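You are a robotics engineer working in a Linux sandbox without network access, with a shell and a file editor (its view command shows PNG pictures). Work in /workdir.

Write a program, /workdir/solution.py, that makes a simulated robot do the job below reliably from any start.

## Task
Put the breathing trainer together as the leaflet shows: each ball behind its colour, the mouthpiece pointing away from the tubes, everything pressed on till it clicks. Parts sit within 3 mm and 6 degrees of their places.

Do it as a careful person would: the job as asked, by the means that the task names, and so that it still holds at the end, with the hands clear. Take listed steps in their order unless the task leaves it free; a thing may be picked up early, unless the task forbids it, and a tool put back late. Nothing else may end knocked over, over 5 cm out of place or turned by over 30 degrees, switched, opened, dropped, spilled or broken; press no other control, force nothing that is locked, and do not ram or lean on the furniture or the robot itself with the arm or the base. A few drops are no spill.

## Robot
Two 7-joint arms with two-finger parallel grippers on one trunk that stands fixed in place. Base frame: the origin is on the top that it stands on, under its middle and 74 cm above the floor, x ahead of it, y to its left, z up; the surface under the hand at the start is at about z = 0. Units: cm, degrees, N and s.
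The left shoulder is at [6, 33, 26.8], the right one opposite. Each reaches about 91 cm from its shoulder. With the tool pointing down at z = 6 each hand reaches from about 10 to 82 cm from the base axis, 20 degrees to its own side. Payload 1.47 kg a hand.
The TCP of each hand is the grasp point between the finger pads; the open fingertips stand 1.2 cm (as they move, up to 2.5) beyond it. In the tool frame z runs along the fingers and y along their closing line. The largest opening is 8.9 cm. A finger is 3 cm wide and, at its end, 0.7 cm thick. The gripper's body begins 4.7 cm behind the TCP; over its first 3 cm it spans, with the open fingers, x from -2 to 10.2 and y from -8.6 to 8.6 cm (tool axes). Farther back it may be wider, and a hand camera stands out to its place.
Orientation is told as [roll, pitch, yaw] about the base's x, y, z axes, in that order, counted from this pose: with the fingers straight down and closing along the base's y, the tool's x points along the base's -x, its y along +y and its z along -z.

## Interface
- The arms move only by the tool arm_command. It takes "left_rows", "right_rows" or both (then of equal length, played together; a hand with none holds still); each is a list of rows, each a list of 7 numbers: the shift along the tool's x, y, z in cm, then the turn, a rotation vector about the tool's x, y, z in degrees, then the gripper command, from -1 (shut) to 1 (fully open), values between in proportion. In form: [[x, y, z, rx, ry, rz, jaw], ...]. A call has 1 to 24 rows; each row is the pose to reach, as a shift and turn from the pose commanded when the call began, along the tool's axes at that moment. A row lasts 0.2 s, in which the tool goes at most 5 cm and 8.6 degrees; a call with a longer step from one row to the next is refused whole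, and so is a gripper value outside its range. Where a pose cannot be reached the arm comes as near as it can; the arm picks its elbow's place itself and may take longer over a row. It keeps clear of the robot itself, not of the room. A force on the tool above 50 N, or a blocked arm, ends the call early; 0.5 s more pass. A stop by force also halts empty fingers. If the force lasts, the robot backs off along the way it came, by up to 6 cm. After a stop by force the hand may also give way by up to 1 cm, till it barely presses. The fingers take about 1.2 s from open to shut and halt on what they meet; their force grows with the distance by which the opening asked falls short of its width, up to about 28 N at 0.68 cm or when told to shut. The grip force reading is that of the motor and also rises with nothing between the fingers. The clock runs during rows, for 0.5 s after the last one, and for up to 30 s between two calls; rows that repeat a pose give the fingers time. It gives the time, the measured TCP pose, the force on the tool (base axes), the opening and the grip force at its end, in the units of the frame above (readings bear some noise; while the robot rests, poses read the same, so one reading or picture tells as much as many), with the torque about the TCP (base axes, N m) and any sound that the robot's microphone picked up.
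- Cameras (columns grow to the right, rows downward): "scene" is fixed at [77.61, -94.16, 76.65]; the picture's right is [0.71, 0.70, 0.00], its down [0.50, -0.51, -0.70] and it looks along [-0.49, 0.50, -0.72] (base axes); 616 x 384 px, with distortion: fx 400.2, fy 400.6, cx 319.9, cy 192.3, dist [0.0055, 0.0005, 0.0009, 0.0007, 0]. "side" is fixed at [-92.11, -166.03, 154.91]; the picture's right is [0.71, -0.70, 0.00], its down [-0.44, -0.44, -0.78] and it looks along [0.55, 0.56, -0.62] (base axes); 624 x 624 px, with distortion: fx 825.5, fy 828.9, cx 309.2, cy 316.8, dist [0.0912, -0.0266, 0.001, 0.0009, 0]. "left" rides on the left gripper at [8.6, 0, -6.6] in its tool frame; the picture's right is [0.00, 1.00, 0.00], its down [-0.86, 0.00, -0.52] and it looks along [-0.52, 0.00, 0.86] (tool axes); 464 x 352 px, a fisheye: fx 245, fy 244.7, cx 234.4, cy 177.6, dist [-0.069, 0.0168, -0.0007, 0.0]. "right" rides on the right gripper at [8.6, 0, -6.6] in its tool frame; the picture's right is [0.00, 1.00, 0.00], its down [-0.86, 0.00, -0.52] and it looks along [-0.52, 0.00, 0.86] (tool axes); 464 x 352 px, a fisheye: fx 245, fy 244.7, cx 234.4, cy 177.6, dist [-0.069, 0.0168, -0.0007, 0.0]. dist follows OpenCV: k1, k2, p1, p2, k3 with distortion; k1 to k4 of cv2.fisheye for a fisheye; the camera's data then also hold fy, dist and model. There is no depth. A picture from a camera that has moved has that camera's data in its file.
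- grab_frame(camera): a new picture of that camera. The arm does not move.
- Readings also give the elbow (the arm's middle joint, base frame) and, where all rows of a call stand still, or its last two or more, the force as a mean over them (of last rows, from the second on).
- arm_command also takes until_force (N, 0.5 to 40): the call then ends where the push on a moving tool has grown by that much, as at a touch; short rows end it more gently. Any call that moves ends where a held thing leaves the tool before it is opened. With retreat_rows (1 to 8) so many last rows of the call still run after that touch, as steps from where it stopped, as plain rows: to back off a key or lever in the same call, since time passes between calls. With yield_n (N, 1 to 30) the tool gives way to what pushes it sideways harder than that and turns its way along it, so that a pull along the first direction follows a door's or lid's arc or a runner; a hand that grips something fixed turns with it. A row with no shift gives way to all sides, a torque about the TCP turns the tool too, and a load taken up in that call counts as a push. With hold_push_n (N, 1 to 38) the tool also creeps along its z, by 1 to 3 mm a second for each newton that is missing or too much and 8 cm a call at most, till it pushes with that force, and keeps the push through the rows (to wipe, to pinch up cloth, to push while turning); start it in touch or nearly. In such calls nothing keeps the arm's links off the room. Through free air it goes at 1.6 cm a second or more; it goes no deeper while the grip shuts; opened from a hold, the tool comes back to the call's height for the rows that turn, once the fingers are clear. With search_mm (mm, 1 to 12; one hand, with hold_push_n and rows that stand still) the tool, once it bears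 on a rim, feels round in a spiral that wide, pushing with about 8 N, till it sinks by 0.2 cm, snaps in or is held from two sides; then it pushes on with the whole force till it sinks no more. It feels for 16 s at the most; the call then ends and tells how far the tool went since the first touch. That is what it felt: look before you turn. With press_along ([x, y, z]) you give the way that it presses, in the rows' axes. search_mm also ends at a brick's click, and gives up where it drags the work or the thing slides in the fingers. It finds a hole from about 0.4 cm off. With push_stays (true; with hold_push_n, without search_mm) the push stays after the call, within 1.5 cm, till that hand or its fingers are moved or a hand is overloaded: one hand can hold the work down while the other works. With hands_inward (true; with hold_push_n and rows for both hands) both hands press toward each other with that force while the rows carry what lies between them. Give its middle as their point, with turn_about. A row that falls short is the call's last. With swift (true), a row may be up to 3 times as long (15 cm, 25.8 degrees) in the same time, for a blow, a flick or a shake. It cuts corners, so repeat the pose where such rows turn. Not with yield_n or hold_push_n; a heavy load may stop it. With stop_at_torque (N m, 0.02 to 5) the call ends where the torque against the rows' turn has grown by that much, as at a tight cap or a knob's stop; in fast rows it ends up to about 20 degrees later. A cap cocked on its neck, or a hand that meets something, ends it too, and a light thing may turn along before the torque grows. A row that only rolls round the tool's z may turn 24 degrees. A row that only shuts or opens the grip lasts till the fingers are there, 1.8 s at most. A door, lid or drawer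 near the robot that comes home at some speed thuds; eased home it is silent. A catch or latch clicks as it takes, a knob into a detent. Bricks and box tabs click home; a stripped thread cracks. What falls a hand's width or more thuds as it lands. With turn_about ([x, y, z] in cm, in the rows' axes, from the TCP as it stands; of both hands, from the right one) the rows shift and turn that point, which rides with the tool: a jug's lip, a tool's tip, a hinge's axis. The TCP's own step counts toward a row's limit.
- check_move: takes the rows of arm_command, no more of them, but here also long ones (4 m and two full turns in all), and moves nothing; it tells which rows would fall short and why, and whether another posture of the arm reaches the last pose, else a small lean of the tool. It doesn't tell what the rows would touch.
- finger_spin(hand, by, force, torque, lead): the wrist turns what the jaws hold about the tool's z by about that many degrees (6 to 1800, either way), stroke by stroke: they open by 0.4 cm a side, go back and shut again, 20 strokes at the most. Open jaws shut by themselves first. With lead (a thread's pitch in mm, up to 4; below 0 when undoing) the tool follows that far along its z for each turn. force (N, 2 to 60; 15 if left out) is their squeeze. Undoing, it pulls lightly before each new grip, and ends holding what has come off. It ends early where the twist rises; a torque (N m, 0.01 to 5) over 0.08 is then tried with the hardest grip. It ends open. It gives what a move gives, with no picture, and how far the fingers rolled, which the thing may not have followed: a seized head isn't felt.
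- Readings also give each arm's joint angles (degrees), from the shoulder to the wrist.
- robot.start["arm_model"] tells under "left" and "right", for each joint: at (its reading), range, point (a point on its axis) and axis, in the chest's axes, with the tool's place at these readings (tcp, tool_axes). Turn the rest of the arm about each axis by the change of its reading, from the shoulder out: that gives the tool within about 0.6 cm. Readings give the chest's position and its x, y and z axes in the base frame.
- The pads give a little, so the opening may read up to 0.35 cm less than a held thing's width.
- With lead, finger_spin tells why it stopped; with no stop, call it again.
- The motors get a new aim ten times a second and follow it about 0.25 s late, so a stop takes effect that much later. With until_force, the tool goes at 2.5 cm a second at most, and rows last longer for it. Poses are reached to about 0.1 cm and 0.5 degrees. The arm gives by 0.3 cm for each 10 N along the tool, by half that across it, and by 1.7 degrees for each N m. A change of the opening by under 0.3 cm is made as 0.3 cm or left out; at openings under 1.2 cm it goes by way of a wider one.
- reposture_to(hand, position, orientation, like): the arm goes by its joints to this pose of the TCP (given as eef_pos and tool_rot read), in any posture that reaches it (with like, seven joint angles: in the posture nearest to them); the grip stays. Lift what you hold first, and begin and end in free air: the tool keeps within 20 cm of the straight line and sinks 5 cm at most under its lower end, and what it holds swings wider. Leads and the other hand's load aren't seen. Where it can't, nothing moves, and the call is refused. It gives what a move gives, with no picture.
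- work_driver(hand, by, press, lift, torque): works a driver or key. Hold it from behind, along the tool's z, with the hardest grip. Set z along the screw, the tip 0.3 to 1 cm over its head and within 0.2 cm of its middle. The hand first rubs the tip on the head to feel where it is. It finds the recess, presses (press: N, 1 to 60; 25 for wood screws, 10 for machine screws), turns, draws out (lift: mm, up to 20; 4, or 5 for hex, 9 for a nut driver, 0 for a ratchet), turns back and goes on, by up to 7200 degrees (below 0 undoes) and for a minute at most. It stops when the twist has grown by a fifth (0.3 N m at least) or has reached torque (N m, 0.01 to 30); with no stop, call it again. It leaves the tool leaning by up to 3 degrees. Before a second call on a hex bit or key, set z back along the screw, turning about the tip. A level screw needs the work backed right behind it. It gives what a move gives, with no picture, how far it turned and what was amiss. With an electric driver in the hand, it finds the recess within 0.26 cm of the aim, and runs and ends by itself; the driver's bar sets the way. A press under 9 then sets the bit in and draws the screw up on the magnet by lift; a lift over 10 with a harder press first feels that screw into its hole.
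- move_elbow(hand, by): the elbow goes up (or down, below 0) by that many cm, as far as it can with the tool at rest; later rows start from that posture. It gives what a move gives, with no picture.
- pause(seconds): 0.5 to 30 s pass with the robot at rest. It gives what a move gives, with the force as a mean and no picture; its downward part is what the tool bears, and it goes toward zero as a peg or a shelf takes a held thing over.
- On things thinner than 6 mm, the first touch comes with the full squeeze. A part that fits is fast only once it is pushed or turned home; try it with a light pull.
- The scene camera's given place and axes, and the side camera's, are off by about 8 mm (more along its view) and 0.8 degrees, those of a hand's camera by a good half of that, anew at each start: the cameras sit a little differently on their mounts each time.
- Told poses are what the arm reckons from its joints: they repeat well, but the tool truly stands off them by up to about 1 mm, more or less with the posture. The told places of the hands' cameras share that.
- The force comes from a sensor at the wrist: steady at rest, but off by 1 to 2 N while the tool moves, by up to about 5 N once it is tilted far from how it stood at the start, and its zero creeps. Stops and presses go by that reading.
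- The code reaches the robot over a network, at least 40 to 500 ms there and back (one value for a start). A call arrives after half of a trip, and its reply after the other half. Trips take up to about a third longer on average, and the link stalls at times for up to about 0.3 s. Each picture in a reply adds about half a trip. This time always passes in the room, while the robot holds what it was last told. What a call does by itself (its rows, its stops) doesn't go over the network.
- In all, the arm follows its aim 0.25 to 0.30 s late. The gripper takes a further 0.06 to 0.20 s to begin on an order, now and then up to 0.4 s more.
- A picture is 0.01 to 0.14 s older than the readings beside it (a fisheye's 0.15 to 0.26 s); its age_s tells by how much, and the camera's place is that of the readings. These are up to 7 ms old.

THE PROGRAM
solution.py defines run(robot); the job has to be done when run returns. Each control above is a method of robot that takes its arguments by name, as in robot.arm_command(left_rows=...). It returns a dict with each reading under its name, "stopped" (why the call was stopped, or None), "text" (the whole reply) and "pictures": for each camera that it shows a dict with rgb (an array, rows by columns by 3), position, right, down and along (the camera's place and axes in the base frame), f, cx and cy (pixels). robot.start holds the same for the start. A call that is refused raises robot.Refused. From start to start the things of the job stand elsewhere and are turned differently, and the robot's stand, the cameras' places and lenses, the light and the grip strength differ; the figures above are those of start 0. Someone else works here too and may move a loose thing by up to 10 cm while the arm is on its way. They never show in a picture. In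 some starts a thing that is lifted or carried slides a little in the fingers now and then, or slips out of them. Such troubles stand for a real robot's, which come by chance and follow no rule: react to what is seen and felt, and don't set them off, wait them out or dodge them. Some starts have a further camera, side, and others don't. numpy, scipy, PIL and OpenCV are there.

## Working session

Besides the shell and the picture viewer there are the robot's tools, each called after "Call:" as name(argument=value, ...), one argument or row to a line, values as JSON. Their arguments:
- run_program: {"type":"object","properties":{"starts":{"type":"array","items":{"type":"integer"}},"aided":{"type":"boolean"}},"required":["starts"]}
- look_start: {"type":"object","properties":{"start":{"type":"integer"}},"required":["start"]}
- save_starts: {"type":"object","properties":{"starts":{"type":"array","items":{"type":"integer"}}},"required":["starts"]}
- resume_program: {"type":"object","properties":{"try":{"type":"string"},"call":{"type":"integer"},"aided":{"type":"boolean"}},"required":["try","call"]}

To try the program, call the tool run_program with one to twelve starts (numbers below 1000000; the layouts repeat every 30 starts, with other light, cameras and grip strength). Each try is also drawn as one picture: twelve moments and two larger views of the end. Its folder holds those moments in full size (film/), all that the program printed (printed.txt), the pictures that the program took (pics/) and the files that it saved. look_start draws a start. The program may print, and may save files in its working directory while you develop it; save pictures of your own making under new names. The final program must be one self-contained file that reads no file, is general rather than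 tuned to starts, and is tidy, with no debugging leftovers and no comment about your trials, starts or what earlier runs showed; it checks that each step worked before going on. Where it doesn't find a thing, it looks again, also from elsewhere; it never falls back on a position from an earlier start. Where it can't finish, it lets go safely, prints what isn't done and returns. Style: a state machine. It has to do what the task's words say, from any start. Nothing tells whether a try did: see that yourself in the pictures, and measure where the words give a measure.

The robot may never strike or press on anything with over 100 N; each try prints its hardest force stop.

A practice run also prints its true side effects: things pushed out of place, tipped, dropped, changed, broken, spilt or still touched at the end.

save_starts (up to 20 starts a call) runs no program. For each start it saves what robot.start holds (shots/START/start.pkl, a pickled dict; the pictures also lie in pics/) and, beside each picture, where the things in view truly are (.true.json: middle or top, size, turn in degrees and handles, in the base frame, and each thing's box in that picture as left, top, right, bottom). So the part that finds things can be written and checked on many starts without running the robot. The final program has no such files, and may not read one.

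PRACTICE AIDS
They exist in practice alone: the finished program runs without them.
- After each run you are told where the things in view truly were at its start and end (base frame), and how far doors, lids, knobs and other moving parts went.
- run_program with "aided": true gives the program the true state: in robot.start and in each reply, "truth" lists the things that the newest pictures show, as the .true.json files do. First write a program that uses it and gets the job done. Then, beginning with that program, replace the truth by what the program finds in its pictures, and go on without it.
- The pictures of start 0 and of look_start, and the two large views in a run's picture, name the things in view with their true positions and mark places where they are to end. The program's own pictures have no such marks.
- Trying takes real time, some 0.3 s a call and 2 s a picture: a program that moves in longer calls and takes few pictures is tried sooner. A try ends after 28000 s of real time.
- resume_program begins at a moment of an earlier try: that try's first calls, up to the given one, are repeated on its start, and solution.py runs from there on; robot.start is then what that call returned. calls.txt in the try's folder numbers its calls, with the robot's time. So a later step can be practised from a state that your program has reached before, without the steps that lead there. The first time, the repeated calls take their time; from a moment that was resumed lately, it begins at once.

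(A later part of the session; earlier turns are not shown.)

Call:
run_program(
  starts=[124,125,143,155,154,173],
  aided=true,
)

```text
start 124: the program ran to its end; ended at 704 s after 417 calls; force stops 0; side effects: none; picture: runs/028_start124/film.png
truly, at the start (base frame, cm): trainer base middle [22.8, -51.1, 6.9], turned 17.0 degrees; red ball middle [17.1, -30.8, 1.7], turned -180.0 degrees; yellow ball middle [15.2, -17.6, 1.7], turned -167.0 degrees; green ball middle [17.1, -24.8, 1.7], turned -180.0 degrees; clear tube middle [25.0, -18.8, 6.4], turned -180.0 degrees; clear tube middle [25.1, -24.8, 6.4], turned -180.0 degrees; clear tube middle [25.1, -30.8, 6.4], turned -180.0 degrees; trainer cover middle [43.9, -75.1, 0.9], turned 154.0 degrees; air filter middle [36.9, -61.6, 1.9], turned 159.0 degrees; mouthpiece middle [14.1, -71.0, 1.6], turned -95.0 degrees; blue lead middle [38.4, -10.3, 0.2]; red lead middle [38.4, -1.3, 0.2]; blue plug middle [23.7, -8.0, 0.6], turned -90.0 degrees; red plug middle [23.7, -3.6, 0.6], turned -90.0 degrees; blue plug middle [23.7, -12.6, 0.6], turned -90.0 degrees; red plug middle [23.7, 1.0, 0.6], turned -90.0 degrees
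truly, at the end (base frame, cm): trainer base middle [23.0, -50.8, 6.9], turned 17.0 degrees; red ball middle [17.6, -49.9, 2.7], turned -135.0 degrees; yellow ball middle [21.3, -48.8, 2.7], turned -6.0 degrees; green ball middle [24.8, -47.7, 2.7], turned 148.0 degrees; clear tube middle [24.8, -47.7, 7.4], turned 2.0 degrees; clear tube middle [21.2, -48.8, 7.4], turned 152.0 degrees; clear tube middle [17.6, -49.9, 7.4], turned 77.0 degrees; trainer cover middle [22.3, -48.5, 13.4], turned 18.0 degrees; air filter middle [28.4, -52.3, 3.5], turned 146.0 degrees; mouthpiece middle [28.7, -53.3, 6.0], turned 16.0 degrees; filter holder middle [27.0, -64.0, 0.5], turned -90.0 degrees; leaflet middle [57.9, -42.8, 13.3], turned -88.0 degrees; peg drainer middle [20.9, -24.7, 1.0], turned -90.0 degrees
pick: the mouthpiece is not where it was
The trainer is together.

start 125: the program ran to its end; ended at 714 s after 476 calls; force stops 0; side effects: none; picture: runs/028_start125/film.png
truly, at the start (base frame, cm): trainer base middle [16.9, -15.5, 6.9], turned 76.0 degrees; red ball middle [11.2, 2.4, 1.7], turned 175.0 degrees; yellow ball middle [12.2, 14.4, 1.7], turned 175.0 degrees; green ball middle [11.7, 8.4, 1.7], turned 175.0 degrees; clear tube middle [20.2, 13.7, 6.4], turned 175.0 degrees; clear tube middle [19.7, 7.7, 6.4], turned 175.0 degrees; clear tube middle [19.1, 1.7, 6.4], turned 175.0 degrees; trainer cover middle [38.4, -10.9, 0.9], turned 78.0 degrees; air filter middle [28.9, -28.1, 1.9], turned -111.0 degrees; mouthpiece middle [11.9, -41.1, 1.2], turned 112.0 degrees; leaflet middle [54.6, -15.5, 13.3], turned -91.0 degrees; blue lead middle [33.5, 24.7, 0.2]; peg drainer middle [15.7, 8.1, 1.0], turned -95.0 degrees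; filter holder middle [22.0, -29.0, 0.5], turned -90.0 degrees; blue plug middle [18.7, 22.4, 0.6], turned -90.0 degrees; blue plug middle [18.7, 27.0, 0.6], turned -90.0 degrees
truly, at the end (base frame, cm): trainer base middle [17.2, -15.2, 6.9], turned 76.0 degrees; red ball middle [13.6, -19.3, 2.7], turned -128.0 degrees; yellow ball middle [14.6, -15.7, 2.7], turned 87.0 degrees; green ball middle [15.5, -12.0, 2.7], turned -140.0 degrees; clear tube middle [15.5, -12.0, 7.4], turned -117.0 degrees; clear tube middle [14.6, -15.7, 7.4], turned -44.0 degrees; clear tube middle [13.7, -19.4, 7.4], turned 31.0 degrees; trainer cover middle [14.8, -14.6, 13.4], turned 76.0 degrees; air filter middle [21.2, -11.2, 3.5], turned -155.0 degrees; mouthpiece middle [11.9, -41.1, 1.2], turned 112.0 degrees; filter holder middle [22.0, -29.0, 0.5], turned -90.0 degrees
pick: the arm fell short of a pose
pick: the arm fell short of a pose
pick: the arm fell short of a pose
pick: the arm fell short of a pose
pick: the arm fell short of a pose
pick: the arm fell short of a pose
pick: the arm fell short of a pose
pick: the arm fell short of a pose
pick: the arm fell short of a pose
pick: the arm fell short of a pose
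pick: the arm fell short of a pose
pick: the arm fell short of a pose
pick: the arm fell short of a pose
pick: the arm fell short of a pose
pick: the arm fell short of a pose
Not done: mouthpiece

start 143: the program ran to its end; ended at 619 s after 405 calls; force stops 0; side effects: none; picture: runs/028_start143/film.png
truly, at the start (base frame, cm): trainer base middle [38.6, -41.1, 6.9], turned 100.0 degrees; red ball middle [18.7, -39.6, 1.7], turned -171.0 degrees; yellow ball middle [16.8, -27.8, 1.7], turned -171.0 degrees; green ball middle [17.7, -33.7, 1.7], turned -171.0 degrees; clear tube middle [24.7, -26.5, 6.4], turned -171.0 degrees; clear tube middle [25.6, -32.5, 6.4], turned -171.0 degrees; clear tube middle [26.6, -38.4, 6.4], turned -171.0 degrees; trainer cover middle [15.4, -76.7, 0.9], turned -174.0 degrees; air filter middle [15.9, -51.6, 1.9], turned -81.0 degrees; mouthpiece middle [34.6, -55.3, 1.2], turned 11.0 degrees; blue lead middle [38.5, -5.3, 0.2]; filter holder middle [27.0, -59.0, 0.5], turned -90.0 degrees; red lead middle [38.4, 3.7, 0.2]; blue plug middle [23.7, -7.6, 0.6], turned -90.0 degrees; blue plug middle [23.7, -3.0, 0.6], turned -90.0 degrees; red plug middle [23.7, 1.4, 0.6], turned -90.0 degrees
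truly, at the end (base frame, cm): trainer base middle [38.2, -39.7, 6.9], turned 101.0 degrees; red ball middle [36.7, -45.0, 2.7], turned 171.0 degrees; yellow ball middle [36.0, -41.3, 2.7], turned 54.0 degrees; green ball middle [35.3, -37.5, 2.7], turned -76.0 degrees; clear tube middle [35.3, -37.5, 7.4], turned -91.0 degrees; clear tube middle [36.0, -41.2, 7.4], turned 122.0 degrees; clear tube middle [36.7, -45.0, 7.4], turned 26.0 degrees; trainer cover middle [35.8, -40.2, 13.4], turned 101.0 degrees; air filter middle [40.2, -34.4, 3.5], turned -70.0 degrees; mouthpiece middle [41.3, -34.3, 6.0], turned 99.0 degrees; leaflet middle [58.8, -47.5, 13.3], turned -87.0 degrees; peg drainer middle [21.6, -33.1, 1.0], turned -81.0 degrees; filter holder middle [27.0, -59.0, 0.5], turned -90.0 degrees; blue lead middle [38.5, -5.3, 0.2]; blue plug middle [23.7, -7.6, 0.6], turned -90.0 degrees; blue plug middle [23.7, -3.0, 0.6], turned -90.0 degrees
pick: the part slipped out of the fingers
The trainer is together.

start 155: the program ran to its end; ended at 688 s after 490 calls; force stops 0; side effects: none; picture: runs/028_start155/film.png
truly, at the start (base frame, cm): trainer base middle [16.9, -15.5, 6.9], turned 76.0 degrees; red ball middle [11.2, 2.4, 1.7], turned 175.0 degrees; yellow ball middle [12.2, 14.4, 1.7], turned 175.0 degrees; green ball middle [11.7, 8.4, 1.7], turned 175.0 degrees; clear tube middle [20.1, 13.7, 6.4], turned 175.0 degrees; clear tube middle [19.6, 7.7, 6.4], turned 175.0 degrees; clear tube middle [19.1, 1.7, 6.4], turned 175.0 degrees; trainer cover middle [38.4, -10.9, 0.9], turned 78.0 degrees; air filter middle [28.9, -28.1, 1.9], turned -111.0 degrees; mouthpiece middle [11.9, -41.1, 1.2], turned 112.0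 degrees; leaflet middle [54.6, -15.5, 13.3], turned -91.0 degrees; filter holder middle [22.0, -29.0, 0.5], turned -90.0 degrees; blue lead middle [33.5, 24.7, 0.2]; peg drainer middle [15.7, 8.1, 1.0], turned -95.0 degrees; blue plug middle [18.7, 22.4, 0.6], turned -90.0 degrees; red lead middle [33.4, 33.7, 0.2]
truly, at the end (base frame, cm): trainer base middle [17.0, -15.2, 6.9], turned 75.0 degrees; red ball middle [13.5, -19.4, 2.7], turned -110.0 degrees; yellow ball middle [14.4, -15.6, 2.7], turned -140.0 degrees; green ball middle [15.5, -12.0, 2.7], turned -140.0 degrees; clear tube middle [15.4, -12.0, 7.4], turned -87.0 degrees; clear tube middle [14.4, -15.7, 7.4], turned -29.0 degrees; clear tube middle [13.5, -19.3, 7.4], turned 30.0 degrees; trainer cover middle [14.7, -14.6, 13.4], turned 76.0 degrees; air filter middle [21.1, -11.3, 3.5], turned -65.0 degrees; mouthpiece middle [11.9, -41.1, 1.2], turned 112.0 degrees; filter holder middle [22.0, -29.0, 0.5], turned -90.0 degrees
pick: the filter is not where it was
pick: the arm fell short of a pose
pick: the arm fell short of a pose
pick: the arm fell short of a pose
pick: the arm fell short of a pose
pick: the arm fell short of a pose
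pick: the arm fell short of a pose
pick: the arm fell short of a pose
pick: the arm fell short of a pose
pick: the arm fell short of a pose
pick: the arm fell short of a pose
pick: the arm fell short of a pose
pick: the arm fell short of a pose
pick: the arm fell short of a pose
pick: the arm fell short of a pose
pick: the arm fell short of a pose
Not done: mouthpiece

start 154: the program ran to its end; ended at 1080 s after 746 calls; force stops 0; side effects: none; picture: runs/028_start154/film.png
truly, at the start (base frame, cm): trainer base middle [22.8, -51.0, 6.9], turned 17.0 degrees; red ball middle [17.1, -30.8, 1.7], turned -180.0 degrees; yellow ball middle [15.2, -17.6, 1.7], turned -167.0 degrees; green ball middle [17.1, -24.8, 1.7], turned -180.0 degrees; clear tube middle [25.0, -18.8, 6.4], turned -180.0 degrees; clear tube middle [25.1, -24.8, 6.4], turned -180.0 degrees; clear tube middle [25.1, -30.8, 6.4], turned -180.0 degrees; trainer cover middle [43.9, -75.1, 0.9], turned 154.0 degrees; air filter middle [36.9, -61.5, 1.9], turned 159.0 degrees; mouthpiece middle [14.1, -71.0, 1.6], turned -95.0 degrees; red lead middle [38.4, -1.3, 0.2]; blue lead middle [38.5, -10.3, 0.2]; lead chart middle [59.1, 16.0, 8.9], turned -90.0 degrees; red plug middle [23.7, -3.6, 0.6], turned -90.0 degrees; blue plug middle [23.7, -8.0, 0.6], turned -90.0 degrees; red plug middle [23.7, 1.0, 0.6], turned -90.0 degrees
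truly, at the end (base frame, cm): trainer base middle [22.7, -51.1, 6.9], turned 18.0 degrees; red ball middle [17.3, -50.3, 2.7], turned 7.0 degrees; yellow ball middle [20.9, -49.1, 2.7], turned -105.0 degrees; green ball middle [24.5, -48.0, 2.7], turned 139.0 degrees; clear tube middle [24.5, -48.0, 7.4], turned 2.0 degrees; clear tube middle [20.9, -49.1, 7.4], turned 153.0 degrees; clear tube middle [17.3, -50.3, 7.4], turned 93.0 degrees; trainer cover middle [41.4, -77.8, 0.9], turned 142.0 degrees; air filter middle [36.9, -61.5, 1.9], turned 159.0 degrees; mouthpiece middle [14.1, -71.0, 1.6], turned -95.0 degrees; filter holder middle [27.0, -64.0, 0.5], turned -90.0 degrees; leaflet middle [58.0, -42.8, 13.3], turned -88.0 degrees
pick: the part slipped out of the fingers
pick: the cover is not where it was
pick: the cover is not where it was
pick: the cover is not where it was
pick: the cover is not where it was
pick: the cover is not where it was
find: the cover is nowhere to be seen
pick: the cover is not where it was
pick: the cover is not where it was
pick: the cover is not where it was
pick: the cover is not where it was
Not done: cover, filter, mouthpiece

start 173: the program ran to its end; ended at 777 s after 434 calls; force stops 0; side effects: none; picture: runs/028_start173/film.png
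truly, at the start (base frame, cm): trainer base middle [38.6, -41.1, 6.9], turned 100.0 degrees; red ball middle [18.7, -39.7, 1.7], turned -171.0 degrees; yellow ball middle [16.8, -27.8, 1.7], turned -171.0 degrees; green ball middle [17.7, -33.7, 1.7], turned -171.0 degrees; clear tube middle [24.7, -26.5, 6.4], turned -171.0 degrees; clear tube middle [25.6, -32.5, 6.4], turned -171.0 degrees; clear tube middle [26.6, -38.4, 6.4], turned -171.0 degrees; trainer cover middle [15.4, -76.7, 0.9], turned -174.0 degrees; air filter middle [15.9, -51.6, 1.9], turned -81.0 degrees; mouthpiece middle [34.6, -55.3, 1.2], turned 11.0 degrees; blue lead middle [38.5, -5.3, 0.2]; red lead middle [38.4, 3.7, 0.2]; lead chart middle [59.1, 21.0, 8.9], turned -90.0 degrees; blue plug middle [23.7, -3.0, 0.6], turned -90.0 degrees; red plug middle [23.7, 1.4, 0.6], turned -90.0 degrees; blue plug middle [23.7, -7.6, 0.6], turned -90.0 degrees
truly, at the end (base frame, cm): trainer base middle [38.6, -39.0, 6.9], turned -89.0 degrees; red ball middle [40.9, -34.1, 2.7], turned 176.0 degrees; yellow ball middle [41.0, -37.9, 2.7], turned 108.0 degrees; green ball middle [41.0, -41.5, 2.7], turned 116.0 degrees; clear tube middle [41.0, -41.6, 7.4], turned 76.0 degrees; clear tube middle [40.9, -37.8, 7.4], turned -59.0 degrees; clear tube middle [40.8, -34.0, 7.4], turned -95.0 degrees; trainer cover middle [41.0, -38.9, 13.4], turned -89.0 degrees; air filter middle [35.7, -43.9, 3.5], turned -139.0 degrees; mouthpiece middle [34.7, -43.9, 6.0], turned -88.0 degrees; peg drainer middle [21.5, -33.1, 1.0], turned -81.0 degrees; leaflet middle [58.8, -47.5, 13.3], turned -87.0 degrees; filter holder middle [27.0, -59.0, 0.5], turned -90.0 degrees; blue plug middle [23.7, -7.6,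 0.6], turned -90.0 degrees; blue lead middle [38.5, -5.3, 0.2]
The trainer is together.
```

```bash
cd /workdir; ls; ls runs | tail -20; wc -l src/*.py; cat runs/028_start125/log.txt | cut -c1-220 | head -150
```

```text
dev
dump.py
dump.txt
pics
runs
shots
solution.py
src
src_v25
start0
026_start111
026_start112
026_start113
026_start114
027_start115
027_start118
027_start119
027_start120
027_start121
027_start123
027_start124
027_start125
027_start142
027_start143
028_start124
028_start125
028_start143
028_start154
028_start155
028_start173
  142 src/a_geometry.py
  125 src/b_body.py
  155 src/c_arm.py
  332 src/d_vision.py
  119 src/e_parts.py
  323 src/f_scene.py
  375 src/g_plan.py
  451 src/h_job.py
 2022 total
PREPARE call 0 t 0.0 cpu 0
SURVEY call 5 t 10.9 cpu 0
   leaflet ['[44.25 -15.75 0.00]'] []
   spot base 6 views [0.97 0.87 0.23 0.20 0.16]  ['err [0.23 0.10 -0.05] dyaw 0.3']
CHOOSE call 23 t None cpu 3
STUDY_BASE call 23 t None cpu 3
   spot tray 6 views [0.95 0.95 0.93 0.93 0.92]  ['err [-0.05 -0.04 -0.00] dyaw -0.0 tilt 0.0/0', 'err [-0.41 -4.08 0.00] dyaw -0.0 tilt 0.0/0', 'err [0.35 4.47 0.00] dyaw -180.0 tilt 0.0/0']
   spot cover 6 views [0.92 0.92 0.62 0.47 0.47]  ['err [-0.08 -0.05 0.00] dyaw -0.4 tilt 0.0/0']
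   spot filter 6 views [0.53 0.53 0.47 0.42 0.30]  ['err [-0.03 0.01 0.02] tilt 0.0/0']
   spot mouthpiece 6 views [0.87 0.84 0.61 0.56 0.49]  ['err [-0.04 0.10 0.08] tilt 93.3/94']
   spot red ball 6 views [0.97 0.97 0.97 0.95 0.50]  ['err [-0.08 0.03 0.00]']
   spot yellow ball 6 views [0.92 0.92 0.90 0.79 0.23]  ['err [-0.03 -0.03 0.00]']
   spot green ball 6 views [1.00 1.00 1.00 0.97 0.27]  ['err [-0.05 0.05 0.00]']
   lens [-0.04 0.11 -0.23 -0.22 -0.01 0.09] [1.08 1.02 0.90] err [0.02 0.02 -0.05] dyaw 0.1 ['red ball', 'yellow ball', 'green ball']
CHOOSE call 36 t None cpu 16
FIND call 36 t None cpu 16
   spot tube 2 views [1.00 1.00 1.00 1.00 1.00]  ['err [0.02 -0.05 -0.00] tilt 0.0/0', 'err [0.00 -0.03 -0.00] tilt 0.0/0', 'err [0.06 -0.02 -0.00] tilt 0.0/0', 'err [10.14 7.61 0.00] tilt 0.0/0']
CHOOSE call 42 t None cpu 18
   plan ('tube', True, 'lean 11>11 cost 1.3', '[19.16 1.68 0.65]', '[13.41 -19.66 1.65]')
PICK call 42 t None cpu 20
   track tube True 0.69/36 err [0.06 0.09 -0.00] tilt 0.0/0
   track tube True 0.82/55 0.74/90 0.70/91 err [0.06 0.01 0.00] tilt 0.0/0
   closed 2.81 27.7 [-0.2, 0.0, 0.1]
   hold0 0.93/65 0.92 bias [0.02 0.02 -0.02 0.07 0.21 -0.01] err [0.04 -0.00 0.00] tilt 0.1/0
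CARRY call 55 t 102.5 cpu 21
   hold same 0.92 err [-0.06 -0.04 -0.02] tilt 0.1/0 n 57
ALIGN call 58 t 107.3 cpu 21
   hold same 0.96 err [0.01 0.08 -0.05] tilt 0.2/0 n 60
   track base True 1.00/111 1.00/111 err [0.05 -0.04 -0.05] dyaw 0.2
   hold same 0.96 err [-0.01 -0.01 -0.09] tilt 0.2/0 n 63
   track base True 1.00/134 0.99/245 0.99/245 err [0.05 -0.02 -0.05] dyaw 0.2
FEEL call 63 t None cpu 21
   bear 0 short [0.00 0.06 0.11] cop [0.53 0.53] F [-1.3, -1.7, 7.5]  n 68
PRESS_ON call 68 t 122.6 cpu 21
   sink True [0.26 14.50] short [0.04 0.24 -0.00] F [-0.2, -0.7, 0.7] ['heard: snap'] n 69
CHOOSE call 71 t 128.2 cpu 21
   plan ('tube', True, 'lean 11>11 cost 1.2', '[19.70 7.67 0.65]', '[14.36 -16.02 1.65]')
PICK call 71 t 128.2 cpu 23
   track tube True 0.67/36 err [-0.03 0.03 -0.00] tilt 0.0/0
   track tube True 0.80/54 0.73/90 0.70/90 err [0.01 -0.04 0.00] tilt 0.0/0
   closed 2.81 28.3 [-0.2, -0.1, 0.6]
   hold0 0.93/65 0.92 bias [-0.06 0.01 -0.03 -0.11 0.02 0.02] err [0.15 -0.04 -0.01] tilt 0.2/0
CARRY call 84 t 152.2 cpu 24
   hold same 0.92 err [0.16 -0.03 -0.05] tilt 0.4/0 n 86
ALIGN call 87 t 157.2 cpu 24
   hold same 0.92 err [0.14 0.07 -0.09] tilt 0.3/0 n 89
   track base True 1.00/156 1.00/156 err [0.08 0.02 -0.05] dyaw 0.2
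   hold same 0.90 err [0.06 0.06 -0.07] tilt 0.3/1 n 92
   track base True 0.86/143 0.98/299 0.98/299 err [0.08 0.03 -0.05] dyaw 0.2
FEEL call 92 t None cpu 24
   bear 0 short [-0.03 0.12 0.11] cop [-0.99 1.10] F [-1.1, -2.1, 7.8]  n 100
PRESS_ON call 100 t 175.3 cpu 24
   sink True [0.26 14.20] short [-0.05 0.19 -0.04] F [-0.7, -0.7, 1.3] ['heard: snap'] n 101
CHOOSE call 103 t 180.6 cpu 24
   plan ('tube', True, 'lean 0>0 cost 0.9', '[20.22 13.65 0.65]', '[15.40 -12.08 1.65]')
PICK call 103 t 180.6 cpu 26
   track tube True 0.69/35 err [-0.05 -0.09 -0.00] tilt 0.0/0
   track tube True 0.71/55 0.70/90 0.66/90 err [0.03 -0.07 0.00] tilt 0.0/0
   closed 2.75 28.0 [-0.3, 0.1, 0.3]
   hold0 0.90/65 0.90 bias [-0.15 0.04 -0.02 0.20 -0.15 0.00] err [0.29 0.09 0.00] tilt 0.1/0
CARRY call 116 t 203.6 cpu 27
   hold same 0.92 err [0.26 -0.02 -0.05] tilt 0.1/0 n 118
ALIGN call 119 t 207.6 cpu 27
   hold same 0.90 err [0.25 0.05 -0.04] tilt 0.3/0 n 121
   track base True 0.98/140 0.98/140 err [-0.01 -0.07 -0.05] dyaw 0.1
   hold same 0.94 err [0.18 0.10 -0.08] tilt 0.2/0 n 124
   track base True 0.76/111 0.94/251 0.93/251 err [0.01 -0.06 -0.05] dyaw 0.2
FEEL call 124 t None cpu 27
   bear 0 short [0.03 0.05 0.67] cop [0.10 -1.21] F [-1.1, -0.2, 6.2]  n 130
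   hold same 0.79 err [0.20 0.04 -0.07] tilt 0.5/1 n 133
   bear 0 short [-0.05 0.26 0.09] cop [-0.09 -0.31] F [-1.0, -1.3, 9.4]  n 138
PRESS_ON call 138 t 232.1 cpu 27
   sink True [0.24 12.60] short [0.03 0.35 0.02] F [0.2, -0.7, 1.3] ['heard: snap'] n 139
CHOOSE call 141 t 237.6 cpu 27
   plan ('red ball', True, 'lean 0>11 cost 2.2', '[11.12 2.43 1.70]', '[13.60 -19.44 14.20]')
PICK call 141 t 237.6 cpu 28
   track red ball True 1.00/24 err [-0.01 -0.06 0.00]
   track red ball True 1.00/44 1.00/68 1.00/68 err [0.04 -0.06 0.00]
   closed 2.08 27.7 [0.0, 0.2, 0.4]
   hold0 0.67/39 0.61 bias [-0.08 0.02 -0.03 -0.00 0.00 -0.00] err [0.19 0.02 -0.03]
CARRY call 154 t 259.4 cpu 28
   hold same 0.76 err [0.18 0.06 -0.06] n 156
ALIGN call 157 t 263.6 cpu 28
   hold same 0.89 err [0.14 0.07 -0.08] n 159
   track base True 1.00/91 1.00/91 err [0.05 -0.08 -0.05] dyaw 0.1
   hold same 0.97 err [0.21 0.04 -0.12] n 162
   track base True 1.00/101 1.00/191 1.00/193 err [0.05 -0.07 -0.05] dyaw 0.1
DROP_IN call 162 t None cpu 29
   hold same 1.00 err [0.19 0.07 -0.10] n 166
   track base True 1.00/117 1.00/117 err [0.05 -0.07 -0.05] dyaw 0.1
CHECK call 168 t 274.4 cpu 29
   track base True 0.96/180 0.95/180 err [0.00 -0.07 -0.05] dyaw 0.1
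   inseat red ball True [0.25] err [-0.11 0.05 -0.00]
CHOOSE call 171 t None cpu 29
   plan ('yellow ball', True, 'lean 0>0 cost 2.2', '[12.17 14.37 1.70]', '[14.51 -15.76 14.20]')
PICK call 171 t None cpu 30
   track yellow ball True 1.00/24 err [0.06 -0.10 0.00]
   track yellow ball True 0.95/44 0.97/68 0.99/68 err [0.03 -0.06 0.00]
   closed 2.08 28.1 [-0.1, 0.0, 0.4]
   hold0 0.68/38 0.64 bias [-0.05 0.04 0.01 -0.00 0.00 0.00] err [-0.04 0.02 -0.00]
CARRY call 185 t 302.1 cpu 31
   hold same 0.62 err [-0.06 0.02 -0.04] n 187
ALIGN call 189 t 307.5 cpu 31
   hold same 0.87 err [0.15 0.05 -0.10] n 191
   track base True 1.00/164 1.00/164 err [0.07 -0.04 -0.05] dyaw 0.0
   hold same 0.67 err [0.05 0.07 -0.03] n 194
   track base True 1.00/184 1.00/348 1.00/348 err [0.05 -0.05 -0.05] dyaw 0.0
DROP_IN call 194 t None cpu 31
   hold same 0.59 err [0.04 0.02 -0.08] n 198
   track base True 0.98/193 0.98/193 err [0.06 -0.07 -0.05] dyaw -0.1
CHECK call 200 t 318.2 cpu 31
   track base True 0.95/203 0.95/203 err [-0.00 -0.04 -0.05] dyaw 0.1
   inseat yellow ball True [0.32] err [-0.10 -0.03 -0.00]
CHOOSE call 203 t None cpu 31
   plan ('green ball', True, 'lean 0>0 cost 2.4', '[11.65 8.45 1.70]', '[15.42 -12.04 14.20]')
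PICK call 203 t None cpu 32
   track green ball True 1.00/24 err [0.05 -0.10 0.00]
   track green ball True 1.00/44 1.00/68 1.00/68 err [0.05 -0.07 0.00]
   closed 2.08 28.0 [-0.2, 0.0, 0.4]
   hold0 0.68/38 0.67 bias [-0.12 0.03 -0.02 0.00 -0.00 -0.00] err [0.18 0.06 -0.00]
CARRY call 216 t 344.1 cpu 32
   hold same 0.62 err [0.27 0.03 -0.02] n 218
ALIGN call 219 t 347.8 cpu 33
   hold same 0.59 err [0.20 0.06 -0.02] n 221
   track base True 1.00/143 1.00/143 err [0.01 -0.08 -0.05] dyaw 0.1
   hold same 0.64 err [0.17 0.01 -0.06] n 224
   track base True 0.96/139 0.98/281 0.98/281 err [0.01 -0.08 -0.05] dyaw 0.1
DROP_IN call 224 t None cpu 33
   hold same 0.59 err [0.18 0.04 -0.07] n 228
   track base True 0.92/138 0.94/137 err [0.01 -0.09 -0.05] dyaw 0.1
CHECK call 230 t 358.4 cpu 33
   track base True 0.97/188 0.97/189 err [-0.01 -0.03 -0.05] dyaw 0.0
   inseat green ball True [0.06] err [0.02 -0.03 -0.00]
CHOOSE call 233 t None cpu 33
   plan ('cover', True, 'lean 0>0 cost 1.1', '[38.32 -10.95 0.00]', '[14.76 -14.65 12.50]')
PICK call 233 t None cpu 33
   track cover True 1.00/141 err [0.01 -0.01 0.00] dyaw -0.6 tilt 0.0/0
   track cover True 1.00/168 1.00/309 1.00/309 err [0.01 0.02 0.00] dyaw -0.6 tilt 0.0/0
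   closed 4.0 27.3 [-0.6, 0.0, 0.5]
   hold0 1.00/157 1.00 bias [-0.07 0.02 -0.05 0.06 0.14 0.10] err [0.10 0.06 -0.03] dyaw -0.6 tilt 0.2/0
CARRY call 246 t 383.6 cpu 34
   hold same 1.00 err [0.13 -0.02 0.01] dyaw -0.6 tilt 0.2/0 n 248
ALIGN call 249 t 386.9 cpu 34
   hold (1, 0.06) 1.00/123 saw [-0.00 0.00 0.57 0.00 0.78 -0.00] SLID [-0.00 0.00 0.57 0.00 0.78 -0.00] gap 4.0 err [0.10 0.02 -0.04] dyaw 0.1 tilt 0.6/1 n 251
   track base True 1.00/80 1.00/80 err [0.02 -0.05 -0.05] dyaw 0.1
   hold same 1.00 err [0.08 0.08 -0.02] dyaw 0.1 tilt 0.0/0 n 254
   track base True 0.97/83 0.98/163 0.98/163 err [0.03 -0.05 -0.05] dyaw 0.1
FEEL call 254 t None cpu 34
   bear 0 short [-0.03 0.08 0.12] cop [0.04 -0.25] F [-3.7, -2.1, 7.3]  n 259
PRESS_ON call 259 t 398.0 cpu 34
```

```bash
cd /workdir; sed -n 150,260p runs/028_start125/log.txt | cut -c1-240; echo ======; cat runs/028_start154/log.txt | grep -n -A70 "plan ('cover'" | cut -c1-220 | head -120
```

```text
PRESS_ON call 259 t 398.0 cpu 34
   sink True [0.27 18.70] short [-0.02 0.10 0.00] F [-1.7, -0.9, -0.3] ['heard: snap'] n 260
CHOOSE call 262 t 403.6 cpu 34
   plan ('filter', True, 'lean 22>22 cost 2.6', '[28.87 -28.09 0.00]', '[21.19 -11.31 1.55]')
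PICK call 262 t 403.6 cpu 36
   track filter True 0.60/95 err [0.04 -0.02 0.02] tilt 0.0/0
   track filter True 0.97/146 0.89/242 0.89/242 err [0.06 0.03 0.02] tilt 0.0/0
   closed 3.75 27.6 [-0.8, 0.4, 0.5]
   hold0 0.92/143 0.89 bias [-0.16 0.01 -0.03 0.21 -1.18 -0.08] err [0.19 0.02 -0.09] tilt 0.2/0
CARRY call 275 t 425.5 cpu 36
   hold same 0.73 err [0.23 -0.02 -0.07] tilt 0.1/0 n 277
ALIGN call 279 t 430.6 cpu 36
   hold same 0.88 err [0.22 -0.01 -0.09] tilt 0.3/0 n 281
   track base True 0.97/184 0.98/184 err [0.03 0.01 -0.05] dyaw -0.1
   hold same 0.80 err [0.19 0.01 -0.09] tilt 0.2/0 n 284
   track base True 0.88/168 0.97/351 0.91/352 err [0.01 0.00 -0.05] dyaw -0.2
FEEL call 284 t None cpu 36
   bear 0 short [0.06 0.09 0.15] cop [1.13 -0.40] F [-3.2, -1.8, 10.5]  n 290
PRESS_ON call 290 t 446.8 cpu 36
   sink True [0.30 11.50] short [0.04 0.02 0.06] F [-1.1, -0.8, 1.6] ['heard: snap'] n 291
CHOOSE call 293 t 452.6 cpu 36
VERIFY call 293 t 452.6 cpu 36
   spot mouthpiece 3 views [0.85 0.82 0.50 0.49 0.44]  ['err [0.05 0.05 0.13] tilt 95.8/94']
   study mouthpiece True 3 views [0.88 0.88 0.86 0.85 0.84]  err [0.05 0.04 0.12] tilt 95.5/94
CHOOSE call 302 t None cpu 46
   plan ('mouthpiece', False, 'lean 40>38 cost 24.4', '[13.32 -42.32 1.45]', '[30.99 -43.84 1.38]')
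PICK call 302 t None cpu 48
   track mouthpiece True 0.88/64 err [0.05 -0.04 0.12] tilt 95.5/94
   !! Trouble the arm fell short of a pose | call 311 tool [13.55 -40.74 17.85] gap 4.81 None [-0.3, 0.4, 0.1]
RECOVER call 311 t 483.3 cpu 48
CHOOSE call 312 t 484.2 cpu 48
   plan ('mouthpiece', False, 'lean 31>32 cost 24.9', '[13.33 -42.40 1.45]', '[34.16 -39.99 1.38]')
PICK call 312 t 484.2 cpu 50
   track mouthpiece True 0.88/65 err [-0.00 0.00 0.12] tilt 95.5/94
   !! Trouble the arm fell short of a pose | call 323 tool [11.84 -40.71 17.68] gap 6.21 None [-0.8, 0.2, 0.3]
RECOVER call 323 t 499.1 cpu 50
CHOOSE call 324 t 500.1 cpu 50
   plan ('mouthpiece', False, 'lean 40>38 cost 27.4', '[13.26 -42.38 1.45]', '[30.99 -43.84 1.38]')
PICK call 324 t 500.1 cpu 52
   track mouthpiece True 0.84/52 err [0.09 -0.05 0.12] tilt 95.5/94
   !! Trouble the arm fell short of a pose | call 334 tool [13.54 -40.78 17.86] gap 4.72 None [-0.5, 0.4, 0.3]
RECOVER call 334 t 513.5 cpu 52
CHOOSE call 335 t 514.4 cpu 52
   plan ('mouthpiece', False, 'lean 40>38 cost 27.7', '[13.38 -42.39 1.45]', '[30.99 -43.84 1.38]')
PICK call 335 t 514.4 cpu 53
   track mouthpiece True 0.88/51 err [0.09 0.00 0.12] tilt 95.5/94
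   !! Trouble the arm fell short of a pose | call 346 tool [13.61 -40.83 17.70] gap 4.72 None [-0.6, 0.3, -0.1]
RECOVER call 346 t 530.1 cpu 53
CHOOSE call 347 t 531.0 cpu 53
   plan ('mouthpiece', False, 'lean 31>32 cost 27.9', '[13.38 -42.35 1.45]', '[34.16 -39.99 1.38]')
PICK call 347 t 531.0 cpu 55
   track mouthpiece True 0.89/66 err [-0.04 -0.03 0.12] tilt 95.5/94
   !! Trouble the arm fell short of a pose | call 358 tool [11.96 -40.71 17.76] gap 6.21 None [-0.3, 0.0, 0.4]
RECOVER call 358 t 548.6 cpu 55
CHOOSE call 359 t 549.5 cpu 55
   plan ('mouthpiece', False, 'lean 40>38 cost 30.4', '[13.22 -42.41 1.45]', '[30.99 -43.84 1.38]')
PICK call 359 t 549.5 cpu 57
   track mouthpiece True 0.93/51 err [0.08 0.00 0.12] tilt 95.5/94
   !! Trouble the arm fell short of a pose | call 369 tool [13.47 -40.78 17.84] gap 4.72 None [-0.5, 0.3, 0.0]
RECOVER call 369 t 563.4 cpu 57
CHOOSE call 370 t 564.3 cpu 57
   plan ('mouthpiece', False, 'lean 40>38 cost 30.7', '[13.36 -42.36 1.45]', '[30.99 -43.84 1.38]')
PICK call 370 t 564.3 cpu 59
   track mouthpiece True 0.89/52 err [0.08 -0.01 0.12] tilt 95.5/94
   !! Trouble the arm fell short of a pose | call 381 tool [13.57 -40.71 17.84] gap 4.72 None [-0.4, 0.3, 0.0]
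RECOVER call 381 t 580.2 cpu 59
CHOOSE call 382 t 581.0 cpu 59
   plan ('mouthpiece', False, 'lean 31>32 cost 30.7', '[13.39 -42.33 1.45]', '[34.16 -39.99 1.38]')
PICK call 382 t 581.0 cpu 61
   track mouthpiece True 0.88/65 err [-0.04 -0.01 0.12] tilt 95.5/94
   !! Trouble the arm fell short of a pose | call 393 tool [11.90 -40.71 18.20] gap 6.21 None [-0.8, 0.0, 0.4]
RECOVER call 393 t 597.4 cpu 61
CHOOSE call 394 t 598.3 cpu 61
   plan ('mouthpiece', False, 'lean 40>38 cost 33.4', '[13.24 -42.37 1.45]', '[30.99 -43.84 1.38]')
PICK call 394 t 598.3 cpu 63
   track mouthpiece True 0.88/51 err [0.09 -0.02 0.12] tilt 95.5/94
   !! Trouble the arm fell short of a pose | call 404 tool [13.46 -40.79 17.86] gap 4.72 None [-0.6, 0.3, 0.1]
RECOVER call 404 t 611.7 cpu 63
CHOOSE call 405 t 612.6 cpu 63
   plan ('mouthpiece', False, 'lean 40>38 cost 33.7', '[13.37 -42.38 1.45]', '[30.99 -43.84 1.38]')
PICK call 405 t 612.6 cpu 64
   track mouthpiece True 0.88/52 err [0.06 -0.01 0.12] tilt 95.5/94
   !! Trouble the arm fell short of a pose | call 416 tool [13.53 -40.76 17.82] gap 4.72 None [-0.5, 0.4, 0.1]
RECOVER call 416 t 628.8 cpu 65
CHOOSE call 417 t 629.7 cpu 65
   plan ('mouthpiece', False, 'lean 31>32 cost 33.9', '[13.36 -42.36 1.45]', '[34.16 -39.99 1.38]')
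PICK call 417 t 629.7 cpu 66
   track mouthpiece True 0.91/65 err [-0.03 -0.00 0.12] tilt 95.5/94
   !! Trouble the arm fell short of a pose | call 428 tool [11.82 -40.73 17.75] gap 6.21 None [-0.5, 0.1, 0.4]
RECOVER call 428 t 647.5 cpu 66
CHOOSE call 429 t 648.4 cpu 66
   plan ('mouthpiece', False, 'lean 40>38 cost 36.4', '[13.24 -42.38 1.45]', '[30.99 -43.84 1.38]')
PICK call 429 t 648.4 cpu 68
   track mouthpiece True 0.98/51 err [0.10 -0.02 0.12] tilt 95.5/94
   !! Trouble the arm fell short of a pose | call 439 tool [13.39 -40.79 17.89] gap 4.72 None [-0.6, 0.2, 0.1]
RECOVER call 439 t 661.5 cpu 68
CHOOSE call 440 t 662.4 cpu 68
   plan ('mouthpiece', False, 'lean 40>38 cost 36.7', '[13.37 -42.39 1.45]', '[30.99 -43.84 1.38]')
PICK call 440 t 662.4 cpu 70
   track mouthpiece True 0.90/51 err [0.08 0.02 0.12] tilt 95.5/94
   !! Trouble the arm fell short of a pose | call 451 tool [13.55 -40.85 17.82] gap 4.72 None [-0.3, 0.3, -0.2]
RECOVER call 451 t 678.7 cpu 70
CHOOSE call 452 t 679.6 cpu 70
   plan ('mouthpiece', False, 'lean 31>32 cost 36.9', '[13.36 -42.34 1.45]', '[34.16 -39.99 1.38]')
PICK call 452 t 679.6 cpu 72
   track mouthpiece True 0.93/65 err [-0.04 -0.01 0.12] tilt 95.5/94
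   !! Trouble the arm fell short of a pose | call 463 tool [11.81 -40.76 17.82] gap 6.21 None [-0.5, 0.2, 0.3]
RECOVER call 463 t 696.1 cpu 72
CHOOSE call 464 t 697.0 cpu 72
   plan ('mouthpiece', False, 'lean 40>38 cost 39.4', '[13.22 -42.40 1.45]', '[30.99 -43.84 1.38]')
PICK call 464 t 697.0 cpu 74
======
151:   plan ('cover', True, 'lean 0>0 cost 0.7', '[43.80 -75.00 0.00]', '[21.85 -48.75 12.50]')
152-PICK call 283 t None cpu 34
153-   track cover True 1.00/137 err [-0.14 0.09 0.00] dyaw 0.6 tilt 0.0/0
154-   track cover True 1.00/144 1.00/281 1.00/281 err [-0.11 0.05 0.00] dyaw 0.5 tilt 0.0/0
155-   closed 4.0 27.5 [-0.1, 0.6, -0.9]
156-   hold0 1.00/122 1.00 bias [0.20 0.01 -0.05 0.07 -0.02 0.09] err [-0.34 -0.04 -0.03] dyaw 0.5 tilt 0.2/0
157-   !! Trouble the part slipped out of the fingers | call 296 tool [43.84 -75.09 15.74] gap 1.45 stopped in row 7 (right hand): the held thing left the tool; the commanded pose is now the measured one [-0.4, 1.3, -0.6
158-RECOVER call 296 t 425.6 cpu 34
159-CHOOSE call 298 t 428.1 cpu 34
160-CHECK call 298 t 428.1 cpu 34
161-   track base True 1.00/179 1.00/179 err [-0.15 0.13 -0.05] dyaw -0.3
162-   inseat cover False 0.09/133 [-0.05 0.06 0.01 0.23 0.28 -0.29] err [-19.63 29.16 12.51] tilt 0.4/180
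163-   track base True 1.00/164 1.00/164 err [-0.12 0.11 -0.05] dyaw -0.3
164-   inseat cover False 0.10/125 [0.17 -0.01 0.27 -0.15 -0.77 -0.21] err [-19.39 29.14 12.77] tilt 0.8/180
165-CHOOSE call 304 t None cpu 35
166-FIND call 304 t None cpu 35
167-   spot cover 2 views [0.56 0.56 0.50 0.50 0.27]  []
168-   spot cover 2 views [0.79 0.77 0.56 0.56 0.52]  []
169-   spot cover 6 views [1.00 1.00 0.94 0.92 0.81]  []
170-   spot cover 1 views [0.94 0.94 0.82 0.61 0.57]  ['err [4.58 -3.48 0.00] tilt 0.0/180']
171-CHOOSE call 338 t None cpu 38
172:   plan ('cover', True, 'lean 0>0 cost 0.7', '[45.98 -81.28 0.00]', '[21.85 -48.70 12.50]')
173-PICK call 338 t None cpu 39
174-   track cover False 0.28/142 err [4.58 -3.48 0.00] tilt 0.0/180
175-   !! Trouble the cover is not where it was | call 342 tool [45.98 -81.27 18.67] gap 5.6 None None
176-RECOVER call 342 t None cpu 39
177-CHOOSE call 342 t None cpu 39
178-FIND call 342 t None cpu 39
179-   spot cover 2 views [0.51 0.51 0.50 0.50 0.33]  []
180-   spot cover 2 views [0.81 0.80 0.52 0.52 0.50]  []
181-   spot cover 6 views [0.98 0.98 0.89 0.86 0.78]  []
182-   spot cover 1 views [0.89 0.89 0.82 0.60 0.60]  ['err [4.58 -3.50 0.00] tilt 0.0/180']
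183-CHOOSE call 376 t None cpu 42
184:   plan ('cover', True, 'lean 0>0 cost 2.5', '[45.98 -81.30 0.00]', '[21.85 -48.70 12.50]')
185-PICK call 376 t None cpu 42
186-   track cover False 0.28/137 err [4.58 -3.50 0.00] tilt 0.0/180
187-   !! Trouble the cover is not where it was | call 380 tool [45.92 -81.31 18.68] gap 5.6 None None
188-RECOVER call 380 t None cpu 42
189-CHOOSE call 380 t None cpu 42
190-FIND call 380 t None cpu 42
191-   spot cover 2 views [0.51 0.51 0.50 0.50 0.27]  []
192-   spot cover 2 views [0.78 0.78 0.53 0.53 0.52]  []
193-   spot cover 6 views [1.00 1.00 0.88 0.87 0.74]  []
194-   spot cover 1 views [0.89 0.89 0.81 0.60 0.59]  []
195-   spot cover 1 views [1.00 0.59 0.49 0.30 0.29]  ['err [-0.08 0.12 0.00] tilt 0.0/180']
196-CHOOSE call 417 t None cpu 46
197:   plan ('cover', True, 'lean 0>0 cost 3.7', '[41.32 -77.68 0.00]', '[21.85 -48.70 12.50]')
198-PICK call 417 t None cpu 46
199-   track cover True 0.57/137 err [-0.05 0.10 0.00] tilt 0.0/180
200-   track cover False 0.46/144 err [-0.05 0.10 0.00] tilt 0.0/180
201-   !! Trouble the cover is not where it was | call 424 tool [41.42 -77.62 4.97] gap 5.6 None None
202-RECOVER call 424 t None cpu 46
203-CHOOSE call 425 t 616.0 cpu 46
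204-FIND call 425 t 616.0 cpu 46
205-   spot cover 2 views [0.49 0.49 0.47 0.47 0.40]  []
206-   spot cover 2 views [0.53 0.52 0.51 0.50 0.35]  []
207-   spot cover 6 views [0.99 0.99 0.85 0.84 0.51]  []
208-   spot cover 1 views [1.00 0.99 0.82 0.62 0.61]  ['err [-0.11 0.16 0.00] tilt 0.0/180']
209-CHOOSE call 459 t None cpu 50
210:   plan ('cover', True, 'lean 0>0 cost 5.5', '[41.29 -77.64 0.00]', '[21.85 -48.70 12.50]')
211-PICK call 459 t None cpu 50
212-   track cover False 0.47/142 err [-0.11 0.16 0.00] tilt 0.0/180
213-   !! Trouble the cover is not where it was | call 463 tool [41.27 -77.70 18.67] gap 5.6 None None
214-RECOVER call 463 t None cpu 50
215-CHOOSE call 463 t None cpu 50
216-FIND call 463 t None cpu 50
217-   spot cover 2 views [0.48 0.48 0.47 0.46 0.42]  []
218-   spot cover 2 views [0.55 0.51 0.50 0.48 0.37]  []
219-   spot cover 6 views [0.99 0.99 0.87 0.87 0.56]  []
220-   spot cover 1 views [0.87 0.86 0.81 0.59 0.55]  []
221-   spot cover 1 views [1.00 1.00 0.52 0.49 0.49]  ['err [-0.06 0.11 0.00] tilt 0.0/180']
222-CHOOSE call 500 t None cpu 54
223:   plan ('cover', True, 'lean 0>0 cost 6.7', '[41.34 -77.69 0.00]', '[21.85 -48.70 12.50]')
224-PICK call 500 t None cpu 54
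225-   track cover False 0.51/137 err [-0.06 0.11 0.00] tilt 0.0/180
226-   !! Trouble the cover is not where it was | call 504 tool [41.36 -77.65 18.69] gap 5.6 None None
227-RECOVER call 504 t None cpu 54
228-CHOOSE call 504 t None cpu 54
229-FIND call 504 t None cpu 54
230-   spot cover 2 views [0.50 0.49 0.47 0.47 0.41]  []
231-   spot cover 2 views [0.52 0.51 0.50 0.49 0.27]  []
232-   spot cover 6 views [0.99 0.99 0.88 0.86 0.51]  []
233-   spot cover 1 views [0.94 0.91 0.81 0.59 0.56]  []
234-   spot cover 1 views [1.00 0.63 0.57 0.30 0.29]  []
235-   spot cover 1 views [0.92 0.92 0.23 0.16 0.13]  []
236-   spot cover 1 views [0.98 0.06 0.00 -0.00 -0.00]  []
237-   spot cover 1 views [1.00 0.00 0.00 0.00 0.00]  []
238-   spot cover 1 views [0.99 0.99 0.42 0.31 0.24]  []
239-   spot cover 1 views [0.99 0.99 0.08 0.05 0.00]  []
240-   spot cover 1 views [0.00 0.00 0.00 0.00 0.00]  []
241-   spot cover 1 views [0.02 0.00 0.00 0.00 0.00]  []
242-   spot cover 1 views [1.00 1.00 0.10 0.10 0.03]  []
243-   spot cover 1 views [0.00 0.00 0.00 0.00 0.00]  []
244-   spot cover 1 views [0.02 0.02 0.00 0.00 0.00]  []
245-   spot cover 1 views [0.30 0.27 0.26 0.23 0.23]  []
246-   spot cover 1 views [1.00 0.48 0.28 0.23 0.22]  []
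247-   spot cover 1 views [0.39 0.38 0.22 0.22 0.17]  []
248-   !! Trouble the cover is nowhere to be seen | call 582 tool [34.21 -6.23 23.31] gap 5.6 None None
249-RECOVER call 582 t None cpu 62
250-CHOOSE call 582 t None cpu 62
251-FIND call 582 t None cpu 62
252-   spot cover 2 views [0.49 0.49 0.47 0.47 0.41]  []
253-   spot cover 2 views [0.52 0.51 0.51 0.51 0.39]  []
254-   spot cover 6 views [0.99 0.99 0.87 0.85 0.49]  []
255-   spot cover 1 views [0.96 0.93 0.72 0.60 0.57]  ['err [4.61 -3.44 0.00] tilt 0.0/180']
256-CHOOSE call 617 t None cpu 65
257:   plan ('cover', True, 'lean 0>0 cost 8.5', '[46.01 -81.24 0.00]', '[21.85 -48.70 12.50]')
258-PICK call 617 t None cpu 66
259-   track cover False 0.28/137 err [4.61 -3.44 0.00] tilt 0.0/180
260-   !! Trouble the cover is not where it was | call 621 tool [46.00 -81.17 18.65] gap 5.6 None None
261-RECOVER call 621 t None cpu 66
262-CHOOSE call 621 t None cpu 66
263-FIND call 621 t None cpu 66
264-   spot cover 2 views [0.49 0.49 0.47 0.47 0.41]  []
265-   spot cover 2 views [0.52 0.51 0.49 0.49 0.36]  []
266-   spot cover 6 views [0.99 0.99 0.85 0.85 0.50]  []
267-   spot cover 1 views [0.91 0.91 0.61 0.58 0.51]  []
268-   spot cover 1 views [1.00 0.65 0.49 0.29 0.26]  ['err [-0.08 0.10 0.00] tilt 0.0/180']
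269-CHOOSE call 658 t None cpu 69
270:   plan ('cover', True, 'lean 0>0 cost 9.7', '[41.32 -77.70 0.00]', '[21.85 -48.70 12.50]')
```

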